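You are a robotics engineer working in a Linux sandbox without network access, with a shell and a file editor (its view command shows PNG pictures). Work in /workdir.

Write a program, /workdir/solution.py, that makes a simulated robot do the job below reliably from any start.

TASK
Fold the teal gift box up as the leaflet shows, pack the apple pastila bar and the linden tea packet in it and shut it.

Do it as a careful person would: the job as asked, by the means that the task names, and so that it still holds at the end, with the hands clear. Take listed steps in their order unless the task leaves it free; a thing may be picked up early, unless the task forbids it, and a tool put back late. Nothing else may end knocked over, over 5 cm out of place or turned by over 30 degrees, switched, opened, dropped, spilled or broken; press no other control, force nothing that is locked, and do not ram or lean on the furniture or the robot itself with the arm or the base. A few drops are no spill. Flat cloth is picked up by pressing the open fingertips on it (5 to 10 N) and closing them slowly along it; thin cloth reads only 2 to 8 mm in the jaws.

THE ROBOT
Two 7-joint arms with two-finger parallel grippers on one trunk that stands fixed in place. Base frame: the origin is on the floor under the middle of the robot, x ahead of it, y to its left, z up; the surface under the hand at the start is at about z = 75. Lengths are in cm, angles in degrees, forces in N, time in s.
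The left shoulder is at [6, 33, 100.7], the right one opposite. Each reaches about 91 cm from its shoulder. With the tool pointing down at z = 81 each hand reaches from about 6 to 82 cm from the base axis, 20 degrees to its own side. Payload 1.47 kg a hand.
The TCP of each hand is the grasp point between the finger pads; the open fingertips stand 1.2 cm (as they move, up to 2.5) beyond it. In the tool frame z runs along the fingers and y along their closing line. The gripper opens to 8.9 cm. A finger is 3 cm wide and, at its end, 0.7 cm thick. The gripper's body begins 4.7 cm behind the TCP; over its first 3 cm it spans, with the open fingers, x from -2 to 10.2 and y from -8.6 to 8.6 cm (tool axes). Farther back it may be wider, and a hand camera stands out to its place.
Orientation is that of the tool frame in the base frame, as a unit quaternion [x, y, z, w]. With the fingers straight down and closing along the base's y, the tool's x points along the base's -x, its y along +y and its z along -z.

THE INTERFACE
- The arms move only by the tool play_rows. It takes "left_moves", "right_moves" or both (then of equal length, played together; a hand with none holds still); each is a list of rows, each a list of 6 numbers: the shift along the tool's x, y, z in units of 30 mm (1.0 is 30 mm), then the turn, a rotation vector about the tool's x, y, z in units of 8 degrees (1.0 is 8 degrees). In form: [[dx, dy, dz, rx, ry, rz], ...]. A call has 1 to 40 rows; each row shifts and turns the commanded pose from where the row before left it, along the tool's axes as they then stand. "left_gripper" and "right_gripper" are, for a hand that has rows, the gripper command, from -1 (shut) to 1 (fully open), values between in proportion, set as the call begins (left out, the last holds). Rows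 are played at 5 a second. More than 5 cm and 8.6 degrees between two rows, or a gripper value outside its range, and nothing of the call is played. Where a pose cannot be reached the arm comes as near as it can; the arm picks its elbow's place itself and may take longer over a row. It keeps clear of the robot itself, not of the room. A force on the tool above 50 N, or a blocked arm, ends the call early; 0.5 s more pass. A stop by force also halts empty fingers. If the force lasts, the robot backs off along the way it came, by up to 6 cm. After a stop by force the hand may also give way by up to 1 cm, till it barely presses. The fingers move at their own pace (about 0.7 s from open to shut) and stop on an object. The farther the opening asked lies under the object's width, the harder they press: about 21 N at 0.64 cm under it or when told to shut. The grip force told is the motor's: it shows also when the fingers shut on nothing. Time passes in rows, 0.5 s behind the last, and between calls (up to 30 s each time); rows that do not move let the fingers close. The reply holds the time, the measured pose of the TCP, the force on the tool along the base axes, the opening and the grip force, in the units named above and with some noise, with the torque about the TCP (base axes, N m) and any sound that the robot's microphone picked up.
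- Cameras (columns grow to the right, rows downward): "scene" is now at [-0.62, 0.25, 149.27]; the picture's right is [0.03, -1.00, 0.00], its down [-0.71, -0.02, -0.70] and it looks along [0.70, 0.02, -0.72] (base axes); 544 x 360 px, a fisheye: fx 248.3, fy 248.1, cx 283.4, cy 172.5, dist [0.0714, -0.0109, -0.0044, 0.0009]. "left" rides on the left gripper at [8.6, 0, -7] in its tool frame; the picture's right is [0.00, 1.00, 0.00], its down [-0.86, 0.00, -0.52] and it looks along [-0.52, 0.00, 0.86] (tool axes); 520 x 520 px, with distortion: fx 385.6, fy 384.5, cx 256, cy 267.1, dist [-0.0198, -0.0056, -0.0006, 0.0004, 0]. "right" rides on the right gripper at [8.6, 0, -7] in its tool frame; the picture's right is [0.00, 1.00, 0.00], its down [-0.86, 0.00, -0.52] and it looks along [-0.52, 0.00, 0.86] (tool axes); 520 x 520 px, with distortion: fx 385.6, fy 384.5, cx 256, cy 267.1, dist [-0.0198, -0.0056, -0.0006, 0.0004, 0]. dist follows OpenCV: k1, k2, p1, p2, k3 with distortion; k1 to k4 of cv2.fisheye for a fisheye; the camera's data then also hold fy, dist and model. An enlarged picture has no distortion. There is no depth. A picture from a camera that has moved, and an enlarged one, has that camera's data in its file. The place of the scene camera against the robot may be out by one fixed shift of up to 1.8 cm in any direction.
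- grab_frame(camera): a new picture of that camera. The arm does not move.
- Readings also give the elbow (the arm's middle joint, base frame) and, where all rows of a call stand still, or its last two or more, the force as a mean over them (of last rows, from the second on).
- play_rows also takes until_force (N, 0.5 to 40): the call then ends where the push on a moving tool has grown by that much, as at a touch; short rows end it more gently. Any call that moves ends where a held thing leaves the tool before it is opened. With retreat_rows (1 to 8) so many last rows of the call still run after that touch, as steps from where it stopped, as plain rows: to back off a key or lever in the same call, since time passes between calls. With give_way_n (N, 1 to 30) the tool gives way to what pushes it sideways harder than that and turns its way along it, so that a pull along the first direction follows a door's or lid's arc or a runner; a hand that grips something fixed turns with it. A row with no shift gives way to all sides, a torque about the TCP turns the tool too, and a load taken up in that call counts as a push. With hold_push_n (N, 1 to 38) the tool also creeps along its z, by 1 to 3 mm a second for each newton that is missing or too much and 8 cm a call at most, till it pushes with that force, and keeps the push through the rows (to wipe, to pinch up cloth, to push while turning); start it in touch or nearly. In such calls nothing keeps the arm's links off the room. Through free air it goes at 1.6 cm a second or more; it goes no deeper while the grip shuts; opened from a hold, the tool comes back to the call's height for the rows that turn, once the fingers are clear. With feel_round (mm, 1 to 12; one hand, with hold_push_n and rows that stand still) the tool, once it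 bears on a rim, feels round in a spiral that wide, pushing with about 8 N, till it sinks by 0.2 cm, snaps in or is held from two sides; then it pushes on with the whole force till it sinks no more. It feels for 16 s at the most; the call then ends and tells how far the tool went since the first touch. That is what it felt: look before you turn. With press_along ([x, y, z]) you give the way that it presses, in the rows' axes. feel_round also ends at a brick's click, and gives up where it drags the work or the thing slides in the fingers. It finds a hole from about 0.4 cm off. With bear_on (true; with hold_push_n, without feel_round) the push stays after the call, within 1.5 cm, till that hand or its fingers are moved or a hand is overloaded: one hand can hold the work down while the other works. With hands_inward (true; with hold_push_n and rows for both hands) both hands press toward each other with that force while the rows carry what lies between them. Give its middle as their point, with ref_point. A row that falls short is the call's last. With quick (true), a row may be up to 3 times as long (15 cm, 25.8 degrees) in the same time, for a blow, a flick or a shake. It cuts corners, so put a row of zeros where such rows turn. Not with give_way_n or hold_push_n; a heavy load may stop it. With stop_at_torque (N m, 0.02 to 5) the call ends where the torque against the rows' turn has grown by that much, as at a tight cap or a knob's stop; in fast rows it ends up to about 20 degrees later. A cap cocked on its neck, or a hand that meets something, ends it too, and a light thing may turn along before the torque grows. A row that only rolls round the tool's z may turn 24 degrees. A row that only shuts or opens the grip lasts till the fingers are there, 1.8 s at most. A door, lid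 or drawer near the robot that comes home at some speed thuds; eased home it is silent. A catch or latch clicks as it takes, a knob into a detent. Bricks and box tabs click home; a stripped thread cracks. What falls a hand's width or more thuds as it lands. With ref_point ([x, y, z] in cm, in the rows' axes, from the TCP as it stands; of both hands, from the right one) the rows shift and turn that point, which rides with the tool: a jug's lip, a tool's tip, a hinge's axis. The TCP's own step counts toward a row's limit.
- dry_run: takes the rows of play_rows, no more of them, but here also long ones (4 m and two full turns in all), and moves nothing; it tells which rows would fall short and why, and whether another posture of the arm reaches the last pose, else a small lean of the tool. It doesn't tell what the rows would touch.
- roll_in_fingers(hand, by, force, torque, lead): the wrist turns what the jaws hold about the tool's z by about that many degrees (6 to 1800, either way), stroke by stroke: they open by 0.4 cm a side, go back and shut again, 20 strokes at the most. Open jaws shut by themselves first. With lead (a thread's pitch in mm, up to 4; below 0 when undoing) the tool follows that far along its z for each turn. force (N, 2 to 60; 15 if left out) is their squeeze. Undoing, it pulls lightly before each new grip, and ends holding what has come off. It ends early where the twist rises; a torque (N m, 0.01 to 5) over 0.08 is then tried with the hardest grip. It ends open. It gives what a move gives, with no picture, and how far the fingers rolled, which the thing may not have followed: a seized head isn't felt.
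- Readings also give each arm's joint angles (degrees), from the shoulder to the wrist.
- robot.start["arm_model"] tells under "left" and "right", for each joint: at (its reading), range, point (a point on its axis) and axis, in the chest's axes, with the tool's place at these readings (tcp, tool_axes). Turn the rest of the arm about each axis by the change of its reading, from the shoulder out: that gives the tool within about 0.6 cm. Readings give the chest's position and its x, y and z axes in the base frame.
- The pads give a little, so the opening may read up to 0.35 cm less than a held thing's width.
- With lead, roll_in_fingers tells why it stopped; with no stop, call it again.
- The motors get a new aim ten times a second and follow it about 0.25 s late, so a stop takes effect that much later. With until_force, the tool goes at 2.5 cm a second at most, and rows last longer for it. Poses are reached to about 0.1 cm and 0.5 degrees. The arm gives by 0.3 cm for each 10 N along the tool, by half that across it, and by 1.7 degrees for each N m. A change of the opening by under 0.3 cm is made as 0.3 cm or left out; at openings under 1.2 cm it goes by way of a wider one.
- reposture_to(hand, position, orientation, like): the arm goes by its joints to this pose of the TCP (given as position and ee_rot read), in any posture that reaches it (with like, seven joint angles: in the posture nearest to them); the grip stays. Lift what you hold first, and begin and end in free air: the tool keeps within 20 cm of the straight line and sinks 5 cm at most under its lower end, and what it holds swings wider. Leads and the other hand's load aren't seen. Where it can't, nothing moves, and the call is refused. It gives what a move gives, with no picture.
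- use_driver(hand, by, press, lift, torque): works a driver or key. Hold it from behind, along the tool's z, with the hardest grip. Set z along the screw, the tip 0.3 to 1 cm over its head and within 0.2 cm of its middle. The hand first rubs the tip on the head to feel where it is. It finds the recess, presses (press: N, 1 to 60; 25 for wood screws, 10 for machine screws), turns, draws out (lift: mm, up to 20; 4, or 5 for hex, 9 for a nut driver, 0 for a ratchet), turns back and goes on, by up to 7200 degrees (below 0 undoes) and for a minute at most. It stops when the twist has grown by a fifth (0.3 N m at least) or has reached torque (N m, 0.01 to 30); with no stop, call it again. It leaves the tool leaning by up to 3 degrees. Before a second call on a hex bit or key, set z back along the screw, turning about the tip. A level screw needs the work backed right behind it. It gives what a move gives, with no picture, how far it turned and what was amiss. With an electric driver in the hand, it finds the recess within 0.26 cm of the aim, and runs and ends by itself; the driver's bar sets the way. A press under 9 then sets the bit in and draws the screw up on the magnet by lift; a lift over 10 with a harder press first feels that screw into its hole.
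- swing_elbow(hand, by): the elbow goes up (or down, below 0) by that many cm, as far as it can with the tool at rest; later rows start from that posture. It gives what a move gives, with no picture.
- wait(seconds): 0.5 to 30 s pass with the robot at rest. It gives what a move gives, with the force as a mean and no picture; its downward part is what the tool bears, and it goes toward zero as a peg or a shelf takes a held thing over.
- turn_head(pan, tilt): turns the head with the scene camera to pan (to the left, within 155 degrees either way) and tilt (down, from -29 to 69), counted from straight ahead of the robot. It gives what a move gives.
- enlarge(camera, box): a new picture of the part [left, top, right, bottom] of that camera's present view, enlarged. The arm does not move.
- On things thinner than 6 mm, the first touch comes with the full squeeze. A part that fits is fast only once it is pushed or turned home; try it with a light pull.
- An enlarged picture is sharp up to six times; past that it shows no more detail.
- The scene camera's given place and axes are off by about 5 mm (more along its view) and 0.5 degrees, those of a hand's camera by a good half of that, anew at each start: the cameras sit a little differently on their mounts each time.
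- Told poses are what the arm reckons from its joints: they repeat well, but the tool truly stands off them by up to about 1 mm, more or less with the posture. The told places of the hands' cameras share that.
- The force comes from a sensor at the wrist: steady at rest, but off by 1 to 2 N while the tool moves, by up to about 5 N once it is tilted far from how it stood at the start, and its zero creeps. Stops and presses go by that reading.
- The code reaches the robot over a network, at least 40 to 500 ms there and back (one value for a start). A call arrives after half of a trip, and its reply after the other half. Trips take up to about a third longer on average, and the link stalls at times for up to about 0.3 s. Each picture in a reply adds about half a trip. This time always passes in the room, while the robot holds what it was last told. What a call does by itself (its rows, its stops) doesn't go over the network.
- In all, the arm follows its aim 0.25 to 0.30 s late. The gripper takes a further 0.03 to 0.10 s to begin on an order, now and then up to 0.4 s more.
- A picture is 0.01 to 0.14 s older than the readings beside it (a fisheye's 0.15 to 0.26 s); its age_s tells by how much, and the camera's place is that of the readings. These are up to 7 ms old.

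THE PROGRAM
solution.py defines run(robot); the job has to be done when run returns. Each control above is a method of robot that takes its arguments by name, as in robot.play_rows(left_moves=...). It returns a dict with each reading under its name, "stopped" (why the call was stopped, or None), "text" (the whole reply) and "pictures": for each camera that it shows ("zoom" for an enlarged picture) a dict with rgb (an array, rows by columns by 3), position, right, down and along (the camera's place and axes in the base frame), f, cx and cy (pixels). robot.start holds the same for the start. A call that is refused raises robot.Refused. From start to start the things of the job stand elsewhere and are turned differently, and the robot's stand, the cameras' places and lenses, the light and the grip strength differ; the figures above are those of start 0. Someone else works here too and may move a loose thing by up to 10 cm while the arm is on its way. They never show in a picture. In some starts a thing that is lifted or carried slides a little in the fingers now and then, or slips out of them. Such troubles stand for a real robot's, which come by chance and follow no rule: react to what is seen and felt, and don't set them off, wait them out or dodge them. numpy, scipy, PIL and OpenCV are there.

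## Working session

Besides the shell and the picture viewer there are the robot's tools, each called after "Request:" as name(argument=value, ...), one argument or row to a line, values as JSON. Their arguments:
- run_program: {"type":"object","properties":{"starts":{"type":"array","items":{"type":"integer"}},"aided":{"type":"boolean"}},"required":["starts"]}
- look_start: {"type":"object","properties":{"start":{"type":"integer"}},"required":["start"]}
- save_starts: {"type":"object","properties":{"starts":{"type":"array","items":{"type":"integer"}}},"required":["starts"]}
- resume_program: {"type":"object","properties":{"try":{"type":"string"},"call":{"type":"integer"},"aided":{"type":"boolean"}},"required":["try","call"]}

Start 0 reads:
clock: 0.0
left_position: [25.67, 67.89, 108.07]
left_ee_rot: [0.0, 1.0, 0.0, 0.0]
left_ft_force: [0.0, 0.0, 0.0]
left_moment: [0.0, 0.0, 0.0]
left_gripper_width: 8.89
left_grasp_force: 0.0
left_joint angles: [-28.1, -17.4, -27.4, 113.8, -8.0, 81.8, 126.7]
left_elbow: [1.1, 33.09, 130.11]
right_position: [45.64, -7.74, 98.76]
right_ee_rot: [0.0, 1.0, 0.0, 0.0]
right_ft_force: [0.0, 0.0, 0.0]
right_moment: [0.0, 0.0, 0.0]
right_gripper_width: 8.89
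right_grasp_force: 0.0
right_joint angles: [26.8, -0.7, 5.6, 114.2, 0.1, 66.4, -147.6]
right_elbow: [10.08, -30.3, 130.11]
chest position: [-0.02, 0.01, 100.68]
chest axes: [[1.0, 0.0, 0.0], [0.0, 1.0, 0.0], [0.0, 0.0, 1.0]]
head pan, tilt: [1.5, 45.7]
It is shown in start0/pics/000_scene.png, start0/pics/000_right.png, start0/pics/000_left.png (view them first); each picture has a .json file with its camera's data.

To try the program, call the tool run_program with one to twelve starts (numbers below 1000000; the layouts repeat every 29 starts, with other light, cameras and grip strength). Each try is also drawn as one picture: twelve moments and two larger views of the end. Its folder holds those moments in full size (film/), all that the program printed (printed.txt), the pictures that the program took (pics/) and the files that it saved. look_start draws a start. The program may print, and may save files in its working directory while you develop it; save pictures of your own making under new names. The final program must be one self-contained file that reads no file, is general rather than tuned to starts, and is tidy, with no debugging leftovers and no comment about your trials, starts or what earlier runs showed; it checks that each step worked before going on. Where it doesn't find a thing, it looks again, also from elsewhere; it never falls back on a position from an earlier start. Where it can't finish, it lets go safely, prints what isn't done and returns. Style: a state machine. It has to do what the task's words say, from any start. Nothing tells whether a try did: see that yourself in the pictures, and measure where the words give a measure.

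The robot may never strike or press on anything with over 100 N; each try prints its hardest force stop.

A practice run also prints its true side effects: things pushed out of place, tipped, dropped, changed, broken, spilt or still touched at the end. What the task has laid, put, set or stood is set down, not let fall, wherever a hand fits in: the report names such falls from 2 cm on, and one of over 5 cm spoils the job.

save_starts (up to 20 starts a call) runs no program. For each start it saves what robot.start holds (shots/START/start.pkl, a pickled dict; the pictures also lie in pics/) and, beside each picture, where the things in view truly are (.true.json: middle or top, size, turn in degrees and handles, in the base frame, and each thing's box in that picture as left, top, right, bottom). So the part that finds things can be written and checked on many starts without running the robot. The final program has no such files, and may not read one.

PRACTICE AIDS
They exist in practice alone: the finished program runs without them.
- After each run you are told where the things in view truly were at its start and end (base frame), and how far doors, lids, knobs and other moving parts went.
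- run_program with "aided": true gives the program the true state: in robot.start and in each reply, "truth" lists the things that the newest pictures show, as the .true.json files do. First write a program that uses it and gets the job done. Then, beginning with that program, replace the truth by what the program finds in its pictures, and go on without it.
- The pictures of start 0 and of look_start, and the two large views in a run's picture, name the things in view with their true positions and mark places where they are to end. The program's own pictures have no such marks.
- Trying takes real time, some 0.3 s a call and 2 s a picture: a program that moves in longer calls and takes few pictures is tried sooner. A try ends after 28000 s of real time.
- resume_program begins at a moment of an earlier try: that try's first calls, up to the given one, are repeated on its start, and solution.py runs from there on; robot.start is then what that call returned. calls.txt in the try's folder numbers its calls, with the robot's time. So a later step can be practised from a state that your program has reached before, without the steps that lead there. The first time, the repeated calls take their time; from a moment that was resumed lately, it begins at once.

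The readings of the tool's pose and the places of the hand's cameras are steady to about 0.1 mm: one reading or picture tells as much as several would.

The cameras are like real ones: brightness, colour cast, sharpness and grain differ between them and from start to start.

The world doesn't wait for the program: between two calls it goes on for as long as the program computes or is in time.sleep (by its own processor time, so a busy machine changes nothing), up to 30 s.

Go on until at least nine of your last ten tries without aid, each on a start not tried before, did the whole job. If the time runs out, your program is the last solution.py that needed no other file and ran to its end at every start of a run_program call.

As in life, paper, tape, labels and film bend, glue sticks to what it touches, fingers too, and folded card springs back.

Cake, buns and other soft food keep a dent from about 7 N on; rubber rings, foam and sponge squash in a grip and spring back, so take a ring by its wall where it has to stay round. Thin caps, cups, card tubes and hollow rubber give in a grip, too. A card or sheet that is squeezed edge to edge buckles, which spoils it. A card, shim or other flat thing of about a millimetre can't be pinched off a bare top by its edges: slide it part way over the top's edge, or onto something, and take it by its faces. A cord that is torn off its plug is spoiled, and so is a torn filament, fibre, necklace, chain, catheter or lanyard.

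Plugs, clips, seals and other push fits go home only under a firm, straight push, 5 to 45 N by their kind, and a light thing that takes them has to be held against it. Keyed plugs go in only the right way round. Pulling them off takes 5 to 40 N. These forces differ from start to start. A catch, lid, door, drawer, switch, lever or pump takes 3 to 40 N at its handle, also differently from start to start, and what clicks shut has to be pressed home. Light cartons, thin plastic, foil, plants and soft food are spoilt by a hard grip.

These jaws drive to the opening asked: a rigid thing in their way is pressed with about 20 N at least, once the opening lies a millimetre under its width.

```bash
cd /workdir; ls -laR . | head -50; cat start0/pics/*.json; nproc; free -g; python3 -V
```

```text
.:
total 16
drwxr-xr-x  4 agent agent 4096 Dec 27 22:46 .
drwxr-xr-x 22 root  root  4096 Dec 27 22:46 ..
drwxr-xr-x  2 agent agent 4096 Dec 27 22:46 pics
drwxr-xr-x  3 agent agent 4096 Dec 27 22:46 start0

./pics:
total 8
drwxr-xr-x 2 agent agent 4096 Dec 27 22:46 .
drwxr-xr-x 4 agent agent 4096 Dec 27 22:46 ..

./start0:
total 12
drwxr-xr-x 3 agent agent 4096 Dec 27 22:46 .
drwxr-xr-x 4 agent agent 4096 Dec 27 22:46 ..
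drwxr-xr-x 2 agent agent 4096 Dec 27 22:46 pics

./start0/pics:
total 1000
drwxr-xr-x 2 agent agent   4096 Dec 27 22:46 .
drwxr-xr-x 3 agent agent   4096 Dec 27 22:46 ..
-rw-r--r-- 1 agent agent    272 Jan  1  1970 000_left.json
-rw-r--r-- 1 agent agent 293390 Jan  1  1970 000_left.png
-rw-r--r-- 1 agent agent    274 Jan  1  1970 000_right.json
-rw-r--r-- 1 agent agent 361253 Jan  1  1970 000_right.png
-rw-r--r-- 1 agent agent    271 Jan  1  1970 000_scene.json
-rw-r--r-- 1 agent agent 342412 Jan  1  1970 000_scene.png
{"position": [17.05, 67.93, 115.11], "right": [0.0003, 1.0, -0.0008], "down": [0.8561, 0.0002, 0.517], "along": [0.517, -0.0008, -0.8561], "f": 385.6, "cx": 256.0, "cy": 267.1, "fy": 384.5, "dist": [-0.0198, -0.0056, -0.0006, 0.0004, 0], "model": "radial", "age_s": 0.032}{"position": [36.98, -7.78, 105.74], "right": [0.0012, 1.0, -0.0005], "down": [0.8565, -0.0008, 0.5161], "along": [0.5161, -0.001, -0.8565], "f": 385.6, "cx": 256.0, "cy": 267.1, "fy": 384.5, "dist": [-0.0198, -0.0056, -0.0006, 0.0004, 0], "model": "radial", "age_s": 0.039}{"position": [-0.62, 0.25, 149.27], "right": [0.0264, -0.9997, 0.0], "down": [-0.7149, -0.0189, -0.699], "along": [0.6988, 0.0185, -0.7151], "f": 248.3, "cx": 283.4, "cy": 172.5, "fy": 248.1, "dist": [0.0714, -0.0109, -0.0044, 0.0009], "model": "fisheye", "age_s": 0.212}2
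               total        used        free      shared  buff/cache   available
Mem:               3           0           3           0           0           3
Swap:              0           0           0
Python 3.13.15
```

View /workdir/start0/pics/000_scene.png

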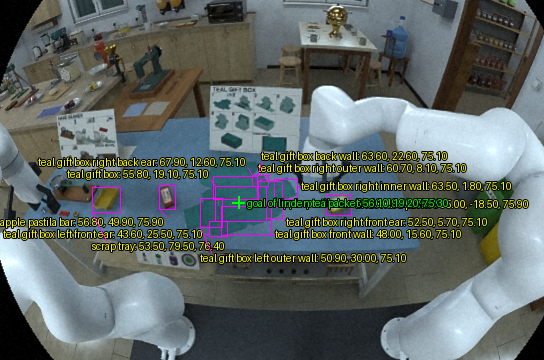

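View /workdir/start0/pics/000_right.png

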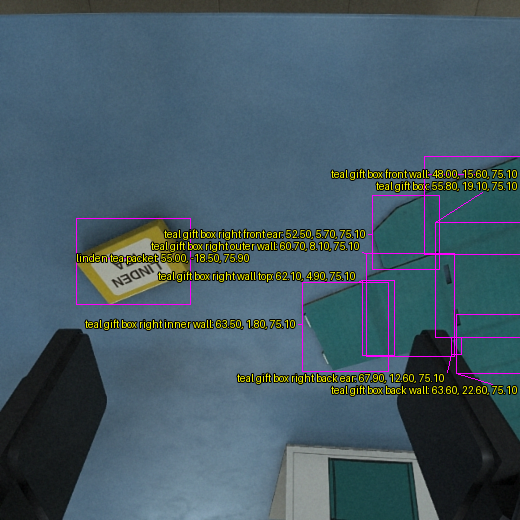

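View /workdir/start0/pics/000_left.png

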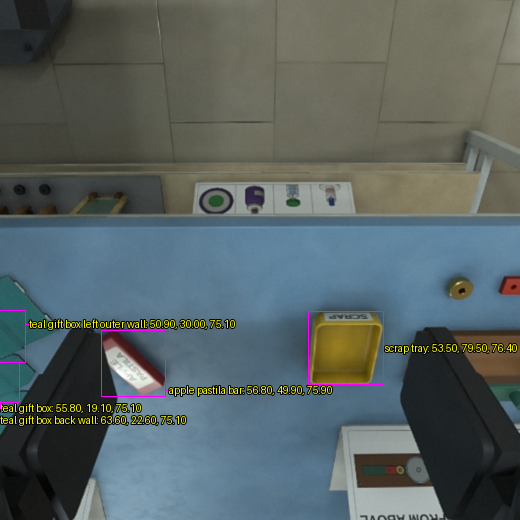

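Request:
save_starts(
  starts=[0,1,2,3,4,5,6,7,8,9,10,11,12,13,14,15,16,17,18,19],
)

```text
shots/0: start.pkl, pics/000_scene.true.json, pics/000_right.true.json, pics/000_left.true.json
shots/1: start.pkl, pics/000_scene.true.json, pics/000_right.true.json, pics/000_left.true.json
shots/2: start.pkl, pics/000_scene.true.json, pics/000_right.true.json, pics/000_left.true.json
shots/3: start.pkl, pics/000_scene.true.json, pics/000_right.true.json, pics/000_left.true.json
shots/4: start.pkl, pics/000_scene.true.json, pics/000_right.true.json, pics/000_left.true.json
shots/5: start.pkl, pics/000_scene.true.json, pics/000_right.true.json, pics/000_left.true.json
shots/6: start.pkl, pics/000_scene.true.json, pics/000_right.true.json, pics/000_left.true.json
shots/7: start.pkl, pics/000_scene.true.json, pics/000_right.true.json, pics/000_left.true.json
shots/8: start.pkl, pics/000_scene.true.json, pics/000_right.true.json, pics/000_left.true.json
shots/9: start.pkl, pics/000_scene.true.json, pics/000_right.true.json, pics/000_left.true.json
shots/10: start.pkl, pics/000_scene.true.json, pics/000_right.true.json, pics/000_left.true.json
shots/11: start.pkl, pics/000_scene.true.json, pics/000_right.true.json, pics/000_left.true.json
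shots/12: start.pkl, pics/000_scene.true.json, pics/000_right.true.json, pics/000_left.true.json
shots/13: start.pkl, pics/000_scene.true.json, pics/000_right.true.json, pics/000_left.true.json
shots/14: start.pkl, pics/000_scene.true.json, pics/000_right.true.json, pics/000_left.true.json
shots/15: start.pkl, pics/000_scene.true.json, pics/000_right.true.json, pics/000_left.true.json
shots/16: start.pkl, pics/000_scene.true.json, pics/000_right.true.json, pics/000_left.true.json
shots/17: start.pkl, pics/000_scene.true.json, pics/000_right.true.json, pics/000_left.true.json
shots/18: start.pkl, pics/000_scene.true.json, pics/000_right.true.json, pics/000_left.true.json
shots/19: start.pkl, pics/000_scene.true.json, pics/000_right.true.json, pics/000_left.true.json
```

Request:
look_start(
  start=1,
)

```text
clock: 0.0
left_position: [35.89, 15.89, 109.39]
left_ee_rot: [-0.001, 1.0, 0.0, 0.001]
left_ft_force: [0.0, 0.0, 0.0]
left_moment: [0.0, 0.0, 0.0]
left_gripper_width: 8.88
left_grasp_force: 0.1
left_joint angles: [55.0, -27.7, -18.9, 120.7, -8.8, 85.6, -141.1]
left_elbow: [2.1, 41.5, 129.01]
right_position: [49.62, -23.15, 100.55]
right_ee_rot: [0.0, 1.0, 0.0, 0.0]
right_ft_force: [0.0, 0.0, 0.0]
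right_moment: [0.0, 0.0, 0.0]
right_gripper_width: 8.88
right_grasp_force: 0.0
right_joint angles: [-73.5, 42.5, 107.1, 113.9, -40.5, 83.3, -135.1]
right_elbow: [16.11, -49.5, 123.39]
chest position: [-0.01, 0.0, 100.71]
chest axes: [[1.0, 0.0, 0.0], [0.0, 1.0, 0.0], [0.0, 0.0, 1.0]]
head pan, tilt: [-1.2, 52.9]
pictures: runs/002_start1/pics/000_scene.png, runs/002_start1/pics/000_right.png, runs/002_start1/pics/000_left.png
```

```bash
cd /workdir; ls shots/0 shots/0/pics; python3 -c "
import json
d=json.load(open('shots/0/pics/000_scene.true.json'))
print(type(d))
for x in (d if isinstance(d,list) else d.items()): print(x)
"; python3 -c "
import pickle
d=pickle.load(open('shots/0/start.pkl','rb'))
for k,v in d.items():
    if k!='pictures': print(k,repr(v))
    else:
        for c in v: print(c,{a:(b if a!='rgb' else b.shape) for a,b in v[c].items()})
"; pip list 2>/dev/null
```

```text
shots/0:
pics
start.pkl

shots/0/pics:
000_left.json
000_left.png
000_left.true.json
000_right.json
000_right.png
000_right.true.json
000_scene.json
000_scene.png
000_scene.true.json
<class 'dict'>
('time_s', 0.0)
('things', [{'name': 'teal gift box', 'centre': [55.8, 19.1, 75.1], 'size': [17.6, 10.8, 0.3], 'yaw': -66.0, 'tilt': 0, 'foot_top_z': [75.0, 75.3], 'box': [215, 186, 266, 221]}, {'name': 'apple pastila bar', 'centre': [56.8, 49.9, 75.9], 'size': [11.0, 4.0, 1.8], 'yaw': -148.0, 'tilt': 0, 'foot_top_z': [75.0, 76.8], 'box': [159, 185, 175, 209]}, {'name': 'teal gift box inside', 'top': [56.1, 19.2, 75.3], 'size': [13.2, 8.1], 'yaw': -66.0}, {'name': 'linden tea packet', 'centre': [55.0, -18.5, 75.9], 'size': [8.5, 5.2, 1.8], 'yaw': -65.0, 'tilt': 0, 'foot_top_z': [75.0, 76.8], 'box': [326, 195, 351, 215]}, {'name': 'teal gift box right front ear', 'centre': [52.5, 5.7, 75.1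], 'handles': [[53.6, 4.2, 75.1]], 'moves': 'turns', 'axis': [-0.91, -0.41, 0.0], 'pivot': [51.3, 7.8, 75.1], 'now': -0.0, 'shut_open': [90.0, 0.0], 'box': [266, 203, 282, 218]}, {'name': 'teal gift box right inner wall', 'centre': [63.5, 1.8, 75.1], 'handles': [[64.4, -0.3, 75.1]], 'moves': 'turns', 'axis': [-0.91, -0.41, 0.0], 'pivot': [62.2, 4.6, 75.1], 'now': 0.0, 'shut_open': [90.0, 0.0], 'box': [274, 179, 297, 199]}, {'name': 'teal gift box right wall top', 'centre': [62.1, 4.9, 75.1], 'moves': 'turns', 'axis': [-0.91, -0.41, 0.0], 'pivot': [61.9, 5.2, 75.1], 'now': 0.0, 'shut_open': [90.0, 0.0]}, {'name': 'teal gift box right outer wall', 'centre': [60.7, 8.1, 75.1], 'moves': 'turns', 'axis': [-0.91, -0.41, 0.0], 'pivot': [59.4, 11.0, 75.1], 'now': -0.0, 'shut_open': [90.0, 0.0], 'box': [258, 181, 282, 207]}, {'name': 'teal gift box front wall', 'centre': [48.0, 15.6, 75.1], 'moves': 'turns', 'axis': [-0.41, 0.91, 0.0], 'pivot': [50.8, 16.9, 75.1], 'now': 0.0, 'shut_open': [90.0, 0.0], 'box': [221, 206, 271, 235]}, {'name': 'teal gift box right back ear', 'centre': [67.9, 12.6, 75.1], 'handles': [[68.3, 10.8, 75.1]], 'moves': 'turns', 'axis': [-0.91, -0.41, 0.0], 'pivot': [67.1, 14.8, 75.1], 'now': 0.0, 'shut_open': [90.0, 0.0], 'box': [252, 175, 268, 186]}, {'name': 'teal gift box left front ear', 'centre': [43.6, 25.5, 75.1], 'handles': [[43.2, 27.4, 75.1]], 'moves': 'turns', 'axis': [0.91, 0.41, 0.0], 'pivot': [44.4, 23.3, 75.1], 'now': -0.0, 'shut_open': [90.0, 0.0], 'box': [209, 221, 227, 236]}, {'name': 'teal gift box back wall', 'centre': [63.6, 22.6, 75.1], 'moves': 'turns', 'axis': [0.41, -0.91, 0.0], 'pivot': [60.7, 21.3, 75.1], 'now': -0.0, 'shut_open': [90.0, 0.0], 'box': [213, 176, 257, 199]}, {'name': 'scrap tray', 'centre': [53.5, 79.5, 76.4], 'size':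 [8.5, 11.0, 2.8], 'yaw': -90.0, 'tilt': 0, 'foot_top_z': [75.0, 77.8], 'box': [92, 187, 120, 212]}, {'name': 'teal gift box left outer wall', 'centre': [50.9, 30.0, 75.1], 'moves': 'turns', 'axis': [0.91, 0.41, 0.0], 'pivot': [52.1, 27.1, 75.1], 'now': -0.0, 'shut_open': [90.0, 0.0], 'box': [200, 198, 222, 227]}])
stopped None
text 'clock: 0.0\nleft_position: [25.67, 67.89, 108.07]\nleft_ee_rot: [0.0, 1.0, 0.0, 0.0]\nleft_ft_force: [0.0, 0.0, 0.0]\nleft_moment: [0.0, 0.0, 0.0]\nleft_gripper_width: 8.89\nleft_grasp_force: 0.0\nleft_joint angles: [-28.1, -17.4, -27.4, 113.8, -8.0, 81.8, 126.7]\nleft_elbow: [1.1, 33.09, 130.11]\nright_position: [45.64, -7.74, 98.76]\nright_ee_rot: [0.0, 1.0, 0.0, 0.0]\nright_ft_force: [0.0, 0.0, 0.0]\nright_moment: [0.0, 0.0, 0.0]\nright_gripper_width: 8.89\nright_grasp_force: 0.0\nright_joint angles: [26.8, -0.7, 5.6, 114.2, 0.1, 66.4, -147.6]\nright_elbow: [10.08, -30.3, 130.11]\nchest position: [-0.02, 0.01, 100.68]\nchest axes: [[1.0, 0.0, 0.0], [0.0, 1.0, 0.0], [0.0, 0.0, 1.0]]\nhead pan, tilt: [1.5, 45.7]'
clock 0.0
left_position [25.67, 67.89, 108.07]
left_ee_rot [0.0, 1.0, 0.0, 0.0]
left_ft_force [0.0, 0.0, 0.0]
left_moment [0.0, 0.0, 0.0]
left_gripper_width 8.89
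left_grasp_force 0.0
left_joint angles [-28.1, -17.4, -27.4, 113.8, -8.0, 81.8, 126.7]
left_elbow [1.1, 33.09, 130.11]
right_position [45.64, -7.74, 98.76]
right_ee_rot [0.0, 1.0, 0.0, 0.0]
right_ft_force [0.0, 0.0, 0.0]
right_moment [0.0, 0.0, 0.0]
right_gripper_width 8.89
right_grasp_force 0.0
right_joint angles [26.8, -0.7, 5.6, 114.2, 0.1, 66.4, -147.6]
right_elbow [10.08, -30.3, 130.11]
chest position [-0.02, 0.01, 100.68]
chest axes [[1.0, 0.0, 0.0], [0.0, 1.0, 0.0], [0.0, 0.0, 1.0]]
head pan, tilt [1.5, 45.7]
scene {'position': array([ -0.62,   0.25, 149.27]), 'right': array([ 0.0264, -0.9997,  0.    ]), 'down': array([-0.7149, -0.0189, -0.699 ]), 'along': array([ 0.6988,  0.0185, -0.7151]), 'f': 248.3, 'cx': 283.4, 'cy': 172.5, 'fy': 248.1, 'dist': array([ 0.0714, -0.0109, -0.0044,  0.0009]), 'model': 'fisheye', 'age_s': 0.212, 'rgb': (360, 544, 3)}
right {'position': array([ 36.98,  -7.78, 105.74]), 'right': array([ 1.2e-03,  1.0e+00, -5.0e-04]), 'down': array([ 8.565e-01, -8.000e-04,  5.161e-01]), 'along': array([ 0.5161, -0.001 , -0.8565]), 'f': 385.6, 'cx': 256.0, 'cy': 267.1, 'fy': 384.5, 'dist': array([-0.0198, -0.0056, -0.0006,  0.0004,  0.    ]), 'model': 'radial', 'age_s': 0.039, 'rgb': (520, 520, 3)}
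left {'position': array([ 17.05,  67.93, 115.11]), 'right': array([ 3.e-04,  1.e+00, -8.e-04]), 'down': array([8.561e-01, 2.000e-04, 5.170e-01]), 'along': array([ 5.170e-01, -8.000e-04, -8.561e-01]), 'f': 385.6, 'cx': 256.0, 'cy': 267.1, 'fy': 384.5, 'dist': array([-0.0198, -0.0056, -0.0006,  0.0004,  0.    ]), 'model': 'radial', 'age_s': 0.032, 'rgb': (520, 520, 3)}
arm_model {'left': {'at': [-28.11, -17.38, -27.41, 113.83, -7.97, 81.77, 126.7], 'range': [[-175.0, 175.0], [-116.0, 118.0], [-175.0, 175.0], [-3.0, 181.0], [-175.0, 175.0], [-95.0, 178.0], [-175.0, 175.0]], 'point': [[6.0, 33.0, 0.0], [6.0, 33.0, 0.0], [-1.72, 28.88, 27.96], [1.07, 33.1, 29.35], [21.12, 61.81, 32.05], [21.12, 61.81, 32.05], [25.66, 67.9, 22.35]], 'axis': [[0.0, 0.0, -1.0], [-0.4712, 0.882, 0.0], [0.2634, 0.1407, -0.9544], [-0.8058, 0.576, -0.1375], [-0.5915, -0.7935, 0.1431], [-0.8018, 0.5976, -0.0003], [-0.0003, 0.0002, 1.0]], 'slides': [False, False, False, False, False, False, False], 'tcp': [25.67, 67.9, 7.37], 'tool_axes': [[-1.0, 0.0, -0.0003], [0.0, 1.0, -0.0002], [0.0003, -0.0002, -1.0]]}, 'right': {'at': [26.83, -0.65, 5.61, 114.23, 0.09, 66.44, -147.56], 'range': [[-175.0, 175.0], [-116.0, 118.0], [-175.0, 175.0], [-3.0, 181.0], [-175.0, 175.0], [-95.0, 178.0], [-175.0, 175.0]], 'point': [[6.0, -33.0, 0.0], [6.0, -33.0, 0.0], [5.7, -33.15, 29.3], [10.13, -30.33, 29.36], [39.24, -11.84, 22.76], [39.24, -11.84, 22.76], [45.65, -7.76, 13.05]], 'axis': [[0.0, 0.0, 1.0], [-0.4514, 0.8923, 0.0], [-0.0102, -0.0051, 0.9999], [-0.5365, 0.8439, -0.0011], [0.7737, 0.4913, -0.4001], [-0.536, 0.8442, 0.0004], [-0.0005, 0.0001, -1.0]], 'slides': [False, False, False, False, False, False, False], 'tcp': [45.65, -7.76, -1.92], 'tool_axes': [[-1.0, 0.0006, 0.0005], [0.0006, 1.0, 0.0001], [-0.0005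, 0.0001, -1.0]]}}
```

View /workdir/shots/0/pics/000_scene.png

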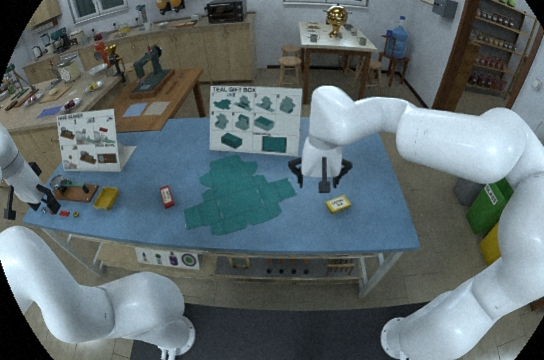

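```bash
cd /workdir; cat > solution.py <<'E'
import numpy as np
def run(robot):
    r=robot.enlarge(camera="scene", box=[205,80,305,160]); print(r['text'])
    z=r['pictures']['zoom']; print({k:(v if k!='rgb' else v.shape) for k,v in z.items()})
    r=robot.enlarge(camera="scene", box=[208,88,258,125])
    r=robot.enlarge(camera="scene", box=[252,88,302,125])
    r=robot.enlarge(camera="scene", box=[208,118,258,155])
    r=robot.enlarge(camera="scene", box=[252,118,302,155])
    r=robot.enlarge(camera="scene", box=[175,145,305,245])
    print(dir(robot))
    r=robot.wait(seconds=0.5); print(r.keys()); print(r['text'])
    r=robot.play_rows(right_moves=[[0,0,-0.5,0,0,0]]); print(r.keys()); print(r['text']); print(r.get('pictures',{}).keys())
    r=robot.dry_run(right_moves=[[0,0,-0.5,0,0,0],[-30,0,0,0,0,0]]); print(r)
    print(r.get('truth'))
E
python3 - <<'E'
import json,glob
for s in range(20):
    th={}
    for c in ['scene','left','right']:
        for t in json.load(open(f'shots/{s}/pics/000_{c}.true.json'))['things']: th[t['name']]=t
    print(s,[(n,t.get('centre'),t.get('size'),t.get('yaw')) for n,t in th.items() if 'size' in t and 'inside' not in n])
E
```

```text
0 [('teal gift box', [55.8, 19.1, 75.1], [17.6, 10.8, 0.3], -66.0), ('apple pastila bar', [56.8, 49.9, 75.9], [11.0, 4.0, 1.8], -148.0), ('linden tea packet', [55.0, -18.5, 75.9], [8.5, 5.2, 1.8], -65.0), ('scrap tray', [53.5, 79.5, 76.4], [8.5, 11.0, 2.8], -90.0)]
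1 [('teal gift box', [52.2, -4.0, 75.1], [17.6, 10.8, 0.3], -26.0), ('apple pastila bar', [49.9, 31.5, 75.9], [11.0, 4.0, 1.8], 104.0), ('linden tea packet', [49.6, -37.7, 75.9], [8.5, 5.2, 1.8], -48.0)]
2 [('teal gift box', [60.7, -0.2, 75.1], [17.6, 10.8, 0.3], -158.0), ('apple pastila bar', [58.5, 39.1, 75.9], [11.0, 4.0, 1.8], -4.0), ('linden tea packet', [60.8, -31.4, 75.9], [8.5, 5.2, 1.8], -19.0)]
3 [('teal gift box', [54.1, 4.0, 75.1], [17.6, 10.8, 0.3], -125.0), ('apple pastila bar', [58.9, 39.7, 75.9], [11.0, 4.0, 1.8], 145.0), ('linden tea packet', [57.8, -24.5, 75.9], [8.5, 5.2, 1.8], -124.0)]
4 [('teal gift box', [58.7, 4.4, 75.1], [17.6, 10.8, 0.3], -74.0), ('apple pastila bar', [59.5, 35.0, 75.9], [11.0, 4.0, 1.8], 89.0), ('linden tea packet', [57.8, -28.2, 75.9], [8.5, 5.2, 1.8], -129.0)]
5 [('teal gift box', [49.0, -1.4, 75.1], [17.6, 10.8, 0.3], -69.0), ('apple pastila bar', [53.2, 32.0, 75.9], [11.0, 4.0, 1.8], -88.0), ('linden tea packet', [51.8, -35.9, 75.9], [8.5, 5.2, 1.8], 99.0)]
6 [('teal gift box', [54.3, -5.9, 75.1], [17.6, 10.8, 0.3], -119.0), ('apple pastila bar', [61.7, 33.0, 75.9], [11.0, 4.0, 1.8], -53.0), ('linden tea packet', [61.9, -34.6, 75.9], [8.5, 5.2, 1.8], -3.0)]
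7 [('teal gift box', [56.1, -5.5, 75.1], [17.6, 10.8, 0.3], -53.0), ('apple pastila bar', [56.4, 34.9, 75.9], [11.0, 4.0, 1.8], -159.0), ('linden tea packet', [59.4, -29.3, 75.9], [8.5, 5.2, 1.8], -152.0)]
8 [('teal gift box', [56.5, 3.2, 75.1], [17.6, 10.8, 0.3], -69.0), ('apple pastila bar', [63.7, 36.5, 75.9], [11.0, 4.0, 1.8], -100.0), ('linden tea packet', [60.3, -27.6, 75.9], [8.5, 5.2, 1.8], -97.0)]
9 [('teal gift box', [47.7, 13.8, 75.1], [17.6, 10.8, 0.3], -65.0), ('apple pastila bar', [54.3, 45.5, 75.9], [11.0, 4.0, 1.8], -127.0), ('linden tea packet', [57.2, -14.4, 75.9], [8.5, 5.2, 1.8], -39.0)]
10 [('teal gift box', [51.2, 9.8, 75.1], [17.6, 10.8, 0.3], -113.0), ('apple pastila bar', [53.2, 35.8, 75.9], [11.0, 4.0, 1.8], 60.0), ('linden tea packet', [55.6, -24.9, 75.9], [8.5, 5.2, 1.8], 138.0)]
11 [('teal gift box', [54.6, 3.7, 75.1], [17.6, 10.8, 0.3], -119.0), ('apple pastila bar', [55.4, 41.7, 75.9], [11.0, 4.0, 1.8], 71.0), ('linden tea packet', [54.3, -22.6, 75.9], [8.5, 5.2, 1.8], -148.0)]
12 [('teal gift box', [60.7, 7.2, 75.1], [17.6, 10.8, 0.3], -123.0), ('apple pastila bar', [67.4, 42.7, 75.9], [11.0, 4.0, 1.8], 148.0), ('linden tea packet', [64.8, -23.1, 75.9], [8.5, 5.2, 1.8], 59.0), ('scrap tray', [63.5, 79.5, 76.4], [8.5, 11.0, 2.8], -90.0)]
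13 [('teal gift box', [61.0, -5.5, 75.1], [17.6, 10.8, 0.3], -58.0), ('apple pastila bar', [63.1, 34.0, 75.9], [11.0, 4.0, 1.8], 134.0), ('linden tea packet', [63.0, -35.9, 75.9], [8.5, 5.2, 1.8], -132.0)]
14 [('teal gift box', [58.0, 11.0, 75.1], [17.6, 10.8, 0.3], -96.0), ('apple pastila bar', [63.8, 38.0, 75.9], [11.0, 4.0, 1.8], -162.0), ('linden tea packet', [59.1, -27.7, 75.9], [8.5, 5.2, 1.8], -98.0), ('scrap tray', [58.5, 74.5, 76.4], [8.5, 11.0, 2.8], -90.0)]
15 [('teal gift box', [59.2, 17.2, 75.1], [17.6, 10.8, 0.3], -115.0), ('apple pastila bar', [60.2, 45.5, 75.9], [11.0, 4.0, 1.8], -80.0), ('linden tea packet', [60.5, -21.2, 75.9], [8.5, 5.2, 1.8], -54.0)]
16 [('teal gift box', [55.1, -9.2, 75.1], [17.6, 10.8, 0.3], -34.0), ('apple pastila bar', [57.6, 23.3, 75.9], [11.0, 4.0, 1.8], 153.0), ('linden tea packet', [55.4, -37.7, 75.9], [8.5, 5.2, 1.8], -153.0)]
17 [('teal gift box', [52.0, -4.1, 75.1], [17.6, 10.8, 0.3], 12.0), ('apple pastila bar', [50.9, 31.6, 75.9], [11.0, 4.0, 1.8], -148.0), ('linden tea packet', [53.2, -26.8, 75.9], [8.5, 5.2, 1.8], 124.0)]
18 [('teal gift box', [59.5, -3.9, 75.1], [17.6, 10.8, 0.3], -111.0), ('apple pastila bar', [66.9, 33.7, 75.9], [11.0, 4.0, 1.8], -128.0), ('linden tea packet', [63.4, -32.1, 75.9], [8.5, 5.2, 1.8], 4.0), ('scrap tray', [63.5, 69.5, 76.4], [8.5, 11.0, 2.8], -90.0)]
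19 [('teal gift box', [66.4, -5.1, 75.1], [17.6, 10.8, 0.3], 122.0), ('apple pastila bar', [65.7, 26.4, 75.9], [11.0, 4.0, 1.8], 37.0), ('linden tea packet', [67.0, -33.4, 75.9], [8.5, 5.2, 1.8], 69.0)]
```

Request:
run_program(
  starts=[0],
  aided=true,
)

```text
start 0: the program ran to its end; ended at 3 s after 9 calls; force stops 0; side effects: none; picture: runs/003_start0/film.png
truly, at the start (base frame, cm): teal gift box middle [55.8, 19.1, 75.1], turned -66.0 degrees; apple pastila bar middle [56.8, 49.9, 75.9], turned -148.0 degrees; teal gift box inside top [56.1, 19.2, 75.3], turned -66.0 degrees; linden tea packet middle [55.0, -18.5, 75.9], turned -65.0 degrees; teal gift box right front ear middle [52.5, 5.7, 75.1], turned to -0.0 degrees (shut 90.0, open 0.0); teal gift box right inner wall middle [63.5, 1.8, 75.1], turned to 0.0 degrees (shut 90.0, open 0.0); teal gift box right wall top middle [62.1, 4.9, 75.1], turned to 0.0 degrees (shut 90.0, open 0.0); teal gift box right outer wall middle [60.7, 8.1, 75.1], turned to -0.0 degrees (shut 90.0, open 0.0); teal gift box front wall middle [48.0, 15.6, 75.1], turned to 0.0 degrees (shut 90.0, open 0.0); teal gift box right back ear middle [67.9, 12.6, 75.1], turned to 0.0 degrees (shut 90.0, open 0.0); teal gift box left front ear middle [43.6, 25.5, 75.1], turned to -0.0 degrees (shut 90.0, open 0.0); teal gift box back wall middle [63.6, 22.6, 75.1], turned to -0.0 degrees (shut 90.0, open 0.0); scrap tray middle [53.5, 79.5, 76.4], turned -90.0 degrees; teal gift box left outer wall middle [50.9, 30.0, 75.1], turned to -0.0 degrees (shut 90.0, open 0.0)
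truly, at the end (base frame, cm): teal gift box middle [55.8, 19.1, 75.1], turned -66.0 degrees; apple pastila bar middle [56.8, 49.9, 75.9], turned -148.0 degrees; teal gift box inside top [56.1, 19.2, 75.3], turned -66.0 degrees; linden tea packet middle [55.0, -18.5, 75.9], turned -65.0 degrees; teal gift box right front ear middle [52.5, 5.7, 75.1], turned to -0.0 degrees (shut 90.0, open 0.0); teal gift box right inner wall middle [63.5, 1.8, 75.1], turned to 0.0 degrees (shut 90.0, open 0.0); teal gift box right wall top middle [62.1, 4.9, 75.1], turned to 0.0 degrees (shut 90.0, open 0.0); teal gift box right outer wall middle [60.7, 8.1, 75.1], turned to -0.0 degrees (shut 90.0, open 0.0); teal gift box front wall middle [48.0, 15.6, 75.1], turned to 0.0 degrees (shut 90.0, open 0.0); teal gift box right back ear middle [67.9, 12.6, 75.1], turned to 0.0 degrees (shut 90.0, open 0.0); teal gift box left front ear middle [43.6, 25.5, 75.1], turned to -0.0 degrees (shut 90.0, open 0.0); teal gift box back wall middle [63.6, 22.6, 75.1], turned to -0.0 degrees (shut 90.0, open 0.0); scrap tray middle [53.5, 79.5, 76.4], turned -90.0 degrees
truly, parts that move: teal gift box right front ear turns from 90 (shut) to 0 (open) degrees: -0 at the start, -0 to -0 on the way, -0 at the end; teal gift box right inner wall turns from 90 (shut) to 0 (open) degrees: 0 at the start, 0 to 0 on the way, 0 at the end; teal gift box right wall top turns from 90 (shut) to 0 (open) degrees: 0 at the start, 0 to 0 on the way, 0 at the end; teal gift box right outer wall turns from 90 (shut) to 0 (open) degrees: -0 at the start, -0 to -0 on the way, -0 at the end; teal gift box front wall turns from 90 (shut) to 0 (open) degrees: 0 at the start, 0 to 0 on the way, 0 at the end; teal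 gift box right back ear turns from 90 (shut) to 0 (open) degrees: 0 at the start, 0 to 0 on the way, 0 at the end; teal gift box left front ear turns from 90 (shut) to 0 (open) degrees: -0 at the start, -0 to -0 on the way, -0 at the end; teal gift box back wall turns from 90 (shut) to 0 (open) degrees: -0 at the start, -0 to -0 on the way, -0 at the end
is': [0.41, -0.91, 0.0], 'pivot': [60.7, 21.3, 75.1], 'now': -0.0, 'shut_open': [90.0, 0.0]}, {'name': 'scrap tray', 'centre': [53.5, 79.5, 76.4], 'size': [8.5, 11.0, 2.8], 'yaw': -90.0, 'tilt': 0, 'foot_top_z': [75.0, 77.8]}], 'pictures': {}}
[{'name': 'teal gift box', 'centre': [55.8, 19.1, 75.1], 'size': [17.6, 10.8, 0.3], 'yaw': -66.0, 'tilt': 0, 'foot_top_z': [75.0, 75.3]}, {'name': 'apple pastila bar', 'centre': [56.8, 49.9, 75.9], 'size': [11.0, 4.0, 1.8], 'yaw': -148.0, 'tilt': 0, 'foot_top_z': [75.0, 76.8]}, {'name': 'teal gift box inside', 'top': [56.1, 19.2, 75.3], 'size': [13.2, 8.1], 'yaw': -66.0}, {'name': 'linden tea packet', 'centre': [55.0, -18.5, 75.9], 'size': [8.5, 5.2, 1.8], 'yaw': -65.0, 'tilt': 0, 'foot_top_z': [75.0, 76.8]}, {'name': 'teal gift box right front ear', 'centre': [52.5, 5.7, 75.1], 'handles': [[53.6, 4.2, 75.1]], 'moves': 'turns', 'axis': [-0.91, -0.41, 0.0], 'pivot': [51.3, 7.8, 75.1], 'now': -0.0, 'shut_open': [90.0, 0.0]}, {'name': 'teal gift box right inner wall', 'centre': [63.5, 1.8, 75.1], 'handles': [[64.4, -0.3, 75.1]], 'moves': 'turns', 'axis': [-0.91, -0.41, 0.0], 'pivot': [62.2, 4.6, 75.1], 'now': 0.0, 'shut_open': [90.0, 0.0]}, {'name': 'teal gift box right wall top', 'centre': [62.1, 4.9, 75.1], 'moves': 'turns', 'axis': [-0.91, -0.41, 0.0], 'pivot': [61.9, 5.2, 75.1], 'now': 0.0, 'shut_open': [90.0, 0.0]}, {'name': 'teal gift box right outer wall', 'centre': [60.7, 8.1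, 75.1], 'moves': 'turns', 'axis': [-0.91, -0.41, 0.0], 'pivot': [59.4, 11.0, 75.1], 'now': -0.0, 'shut_open': [90.0, 0.0]}, {'name': 'teal gift box front wall', 'centre': [48.0, 15.6, 75.1], 'moves': 'turns', 'axis': [-0.41, 0.91, 0.0], 'pivot': [50.8, 16.9, 75.1], 'now': 0.0, 'shut_open': [90.0, 0.0]}, {'name': 'teal gift box right back ear', 'centre': [67.9, 12.6, 75.1], 'handles': [[68.3, 10.8, 75.1]], 'moves': 'turns', 'axis': [-0.91, -0.41, 0.0], 'pivot': [67.1, 14.8, 75.1], 'now': 0.0, 'shut_open': [90.0, 0.0]}, {'name': 'teal gift box left front ear', 'centre': [43.6, 25.5, 75.1], 'handles': [[43.2, 27.4, 75.1]], 'moves': 'turns', 'axis': [0.91, 0.41, 0.0], 'pivot': [44.4, 23.3, 75.1], 'now': -0.0, 'shut_open': [90.0, 0.0]}, {'name': 'teal gift box back wall', 'centre': [63.6, 22.6, 75.1], 'moves': 'turns', 'axis': [0.41, -0.91, 0.0], 'pivot': [60.7, 21.3, 75.1], 'now': -0.0, 'shut_open': [90.0, 0.0]}, {'name': 'scrap tray', 'centre': [53.5, 79.5, 76.4], 'size': [8.5, 11.0, 2.8], 'yaw': -90.0, 'tilt': 0, 'foot_top_z': [75.0, 77.8]}]
```

```bash
cd /workdir; ls -R runs/003_start0; cut -c1-1500 runs/003_start0/printed.txt | head -90; cat runs/003_start0/calls.txt | cut -c1-300
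```

```text
runs/003_start0:
calls.txt
film
film.png
pics
printed.txt
solution.py

runs/003_start0/film:
00_0s.png
01_0s.png
02_0s.png
03_0s.png
04_0s.png
05_0s.png
06_3s.png
07_3s.png
08_3s.png
09_3s.png
10_3s.png
11_3s.png

runs/003_start0/pics:
000_left.json
000_left.png
000_right.json
000_right.png
000_scene.json
000_scene.png
001_zoom.json
001_zoom.png
002_zoom.json
002_zoom.png
003_zoom.json
003_zoom.png
004_zoom.json
004_zoom.png
005_zoom.json
005_zoom.png
006_zoom.json
006_zoom.png
5.12 times; it has an f, cx and cy of its own
{'position': array([ -0.62,   0.25, 149.27]), 'right': array([ 0.0264, -0.9997,  0.    ]), 'down': array([-0.7149, -0.0189, -0.699 ]), 'along': array([ 0.6988,  0.0185, -0.7151]), 'f': 1271.3, 'cx': 428.8, 'cy': 557.2, 'age_s': 0.222, 'rgb': (544, 544, 3)}
['Refused', '__class__', '__delattr__', '__dict__', '__dir__', '__doc__', '__eq__', '__firstlineno__', '__format__', '__ge__', '__getattr__', '__getattribute__', '__getstate__', '__gt__', '__hash__', '__init__', '__init_subclass__', '__le__', '__lt__', '__module__', '__ne__', '__new__', '__reduce__', '__reduce_ex__', '__repr__', '__setattr__', '__sizeof__', '__static_attributes__', '__str__', '__subclasshook__', '__weakref__', '_answer', '_n', 'start']
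dict_keys(['stopped', 'text', 'clock', 'left_position', 'left_ee_rot', 'left_ft_force', 'left_mean force', 'left_moment', 'left_gripper_width', 'left_grasp_force', 'left_joint angles', 'left_elbow', 'right_position', 'right_ee_rot', 'right_ft_force', 'right_mean force', 'right_moment', 'right_gripper_width', 'right_grasp_force', 'right_joint angles', 'right_elbow', 'chest position', 'chest axes', 'head pan, tilt', 'truth', 'pictures'])
clock: 2.4
left_position: [25.67, 67.88, 108.07]
left_ee_rot: [0.0, 1.0, 0.0, 0.0]
left_ft_force: [0.0, -0.1, 0.1]
left_mean force: [0.0, 0.04, 0.1]
left_moment: [0.01, 0.01, 0.0]
left_gripper_width: 8.89
left_grasp_force: 0.1
left_joint angles: [-28.1, -17.4, -27.4, 113.8, -8.0, 81.8, 126.7]
left_elbow: [1.1, 33.09, 130.11]
right_position: [45.64, -7.74, 98.77]
right_ee_rot: [0.0, 1.0, 0.0, 0.0]
right_ft_force: [0.1, 0.0, -0.1]
right_mean force: [-0.03, 0.02, 0.01]
right_moment: [0.0, 0.02, 0.0]
right_gripper_width: 8.89
right_grasp_force: 0.0
right_joint angles: [26.8, -0.7, 5.6, 114.2, 0.1, 66.4, -147.6]
right_elbow: [10.08, -30.3, 130.11]
chest position: [-0.02, 0.01, 100.68]
chest axes: [[1.0, 0.0, 0.0], [0.0, 1.0, 0.0], [0.0, 0.0, 1.0]]
head pan, tilt: [1.5, 45.7]
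dict_keys(['stopped', 'text', 'clock', 'left_position', 'left_ee_rot', 'left_ft_force', 'left_moment', 'left_gripper_width', 'left_grasp_force', 'left_joint angles', 'left_elbow', 'right_position', 'right_ee_rot', 'right_ft_force', 'right_moment', 'right_gripper_width', 'right_grasp_force', 'right_joint angles', 'right_elbow', "right joints allow a turn about the tool's z of", 'chest position', 'chest axes', 'head pan, tilt', 'truth', 'pictures'])
clock: 3.2
left_position: [25.67, 67.88, 108.07]
left_ee_rot: [0.0, 1.0, 0.0, 0.0]
left_ft_force: [-0.1, 0.0, 0.1]
left_moment: [0.0, -0.01, 0.0]
left_gripper_width: 8.89
left_grasp_force: 0.0
left_joint angles: [-28.1, -17.4, -27.4, 113.8, -8.0, 81.8, 126.7]
left_elbow: [1.1, 33.09, 130.11]
right_position: [45.65, -7.77, 100.36]
right_ee_rot: [0.0, 1.0, 0.0, 0.0]
right_ft_force: [-0.4, 0.3, -0.4]
right_moment: [-0.04, -0.06, 0.0]
right_gripper_width: 8.89
right_grasp_force: 0.1
right_joint angles: [26.8, -1.2, 5.6, 112.2, 0.2, 68.9, -147.6]
right_elbow: [9.9, -30.5, 130.1]
right joints allow a turn about the tool's z of: [320.0, -20.0]
chest position: [-0.02, 0.01, 100.68]
chest axes: [[1.0, 0.0, 0.0], [0.0, 1.0, 0.0], [0.0, 0.0, 1.0]]
head pan, tilt: [1.5, 45.7]
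dict_keys([])
{'stopped': None, 'text': 'right hand would fall short: row 2 (row 2: the arm is stretched; short by 67.4 cm and 0.0 degrees; no clear posture reaches the last pose from here)', 'right hand would fall short': 'row 2 (row 2: the arm is stretched; short by 67.4 cm and 0.0 degrees; no clear posture reaches the last pose from here)', 'truth': [{'name': 'teal gift box', 'centre': [55.8, 19.1, 75.1], 'size': [17.6, 10.8, 0.3], 'yaw': -66.0, 'tilt': 0, 'foot_top_z': [75.0, 75.3]}, {'name': 'apple pastila bar', 'centre': [56.8, 49.9, 75.9], 'size': [11.0, 4.0, 1.8], 'yaw': -148.0, 'tilt': 0, 'foot_top_z': [75.0, 76.8]}, {'name': 'teal gift box inside', 'top': [56.1, 19.2, 75.3], 'size': [13.2, 8.1], 'yaw': -66.0}, {'name': 'linden tea packet', 'centre': [55.0, -18.5, 75.9], 'size': [8.5, 5.2, 1.8], 'yaw': -65.0, 'tilt': 0, 'foot_top_z': [75.0, 76.8]}, {'name': 'teal gift box right front ear', 'centre': [52.5, 5.7, 75.1], 'handles': [[53.6, 4.2, 75.1]], 'moves': 'turns', 'axis': [-0.91, -0.41, 0.0], 'pivot': [51.3, 7.8, 75.1], 'now': -0.0, 'shut_open': [90.0, 0.0]}, {'name': 'teal gift box right inner wall', 'centre': [63.5, 1.8, 75.1], 'handles': [[64.4, -0.3, 75.1]], 'moves': 'turns', 'axis': [-0.91, -0.41, 0.0], 'pivot': [62.2, 4.6, 75.1], 'now': 0.0, 'shut_open': [90.0, 0.0]}, {'name': 'teal gift box right wall top', 'centre': [62.1, 4.9, 75.1], 'moves': 'turns', 'axis': [-0.91, -0.41, 0.0], 'pivot': [61.9, 5.2, 75.1], 'now': 0.0, 'shut_open': [90.0, 0.0]}, {'name': 'teal gift box
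[{'name': 'teal gift box', 'centre': [55.8, 19.1, 75.1], 'size': [17.6, 10.8, 0.3], 'yaw': -66.0, 'tilt': 0, 'foot_top_z': [75.0, 75.3]}, {'name': 'apple pastila bar', 'centre': [56.8, 49.9, 75.9], 'size': [11.0, 4.0, 1.8], 'yaw': -148.0, 'tilt': 0, 'foot_top_z': [75.0, 76.8]}, {'name': 'teal gift box inside', 'top': [56.1, 19.2, 75.3], 'size': [13.2, 8.1], 'yaw': -66.0}, {'name': 'linden tea packet', 'centre': [55.0, -18.5, 75.9], 'size': [8.5, 5.2, 1.8], 'yaw': -65.0, 'tilt': 0, 'foot_top_z': [75.0, 76.8]}, {'name': 'teal gift box right front ear', 'centre': [52.5, 5.7, 75.1], 'handles': [[53.6, 4.2, 75.1]], 'moves': 'turns', 'axis': [-0.91, -0.41, 0.0], 'pivot': [51.3, 7.8, 75.1], 'now': -0.0, 'shut_open': [90.0, 0.0]}, {'name': 'teal gift box right inner wall', 'centre': [63.5, 1.8, 75.1], 'handles': [[64.4, -0.3, 75.1]], 'moves': 'turns', 'axis': [-0.91, -0.41, 0.0], 'pivot': [62.2, 4.6, 75.1], 'now': 0.0, 'shut_open': [90.0, 0.0]}, {'name': 'teal gift box right wall top', 'centre': [62.1, 4.9, 75.1], 'moves': 'turns', 'axis': [-0.91, -0.41, 0.0], 'pivot': [61.9, 5.2, 75.1], 'now': 0.0, 'shut_open': [90.0, 0.0]}, {'name': 'teal gift box right outer wall', 'centre': [60.7, 8.1, 75.1], 'moves': 'turns', 'axis': [-0.91, -0.41, 0.0], 'pivot': [59.4, 11.0, 75.1], 'now': -0.0, 'shut_open': [90.0, 0.0]}, {'name': 'teal gift box front wall', 'centre': [48.0, 15.6, 75.1], 'moves': 'turns', 'axis': [-0.41, 0.91, 0.0], 'pivot': [50.8, 16.9, 75.1], 'now': 0.0, 'shut_open': [90.0, 0.
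1 0.1 s enlarge
2 0.3 s enlarge
3 0.5 s enlarge
4 0.7 s enlarge
5 1.0 s enlarge
6 1.2 s enlarge
7 2.4 s wait
8 3.2 s play_rows
9 3.4 s dry_run
```

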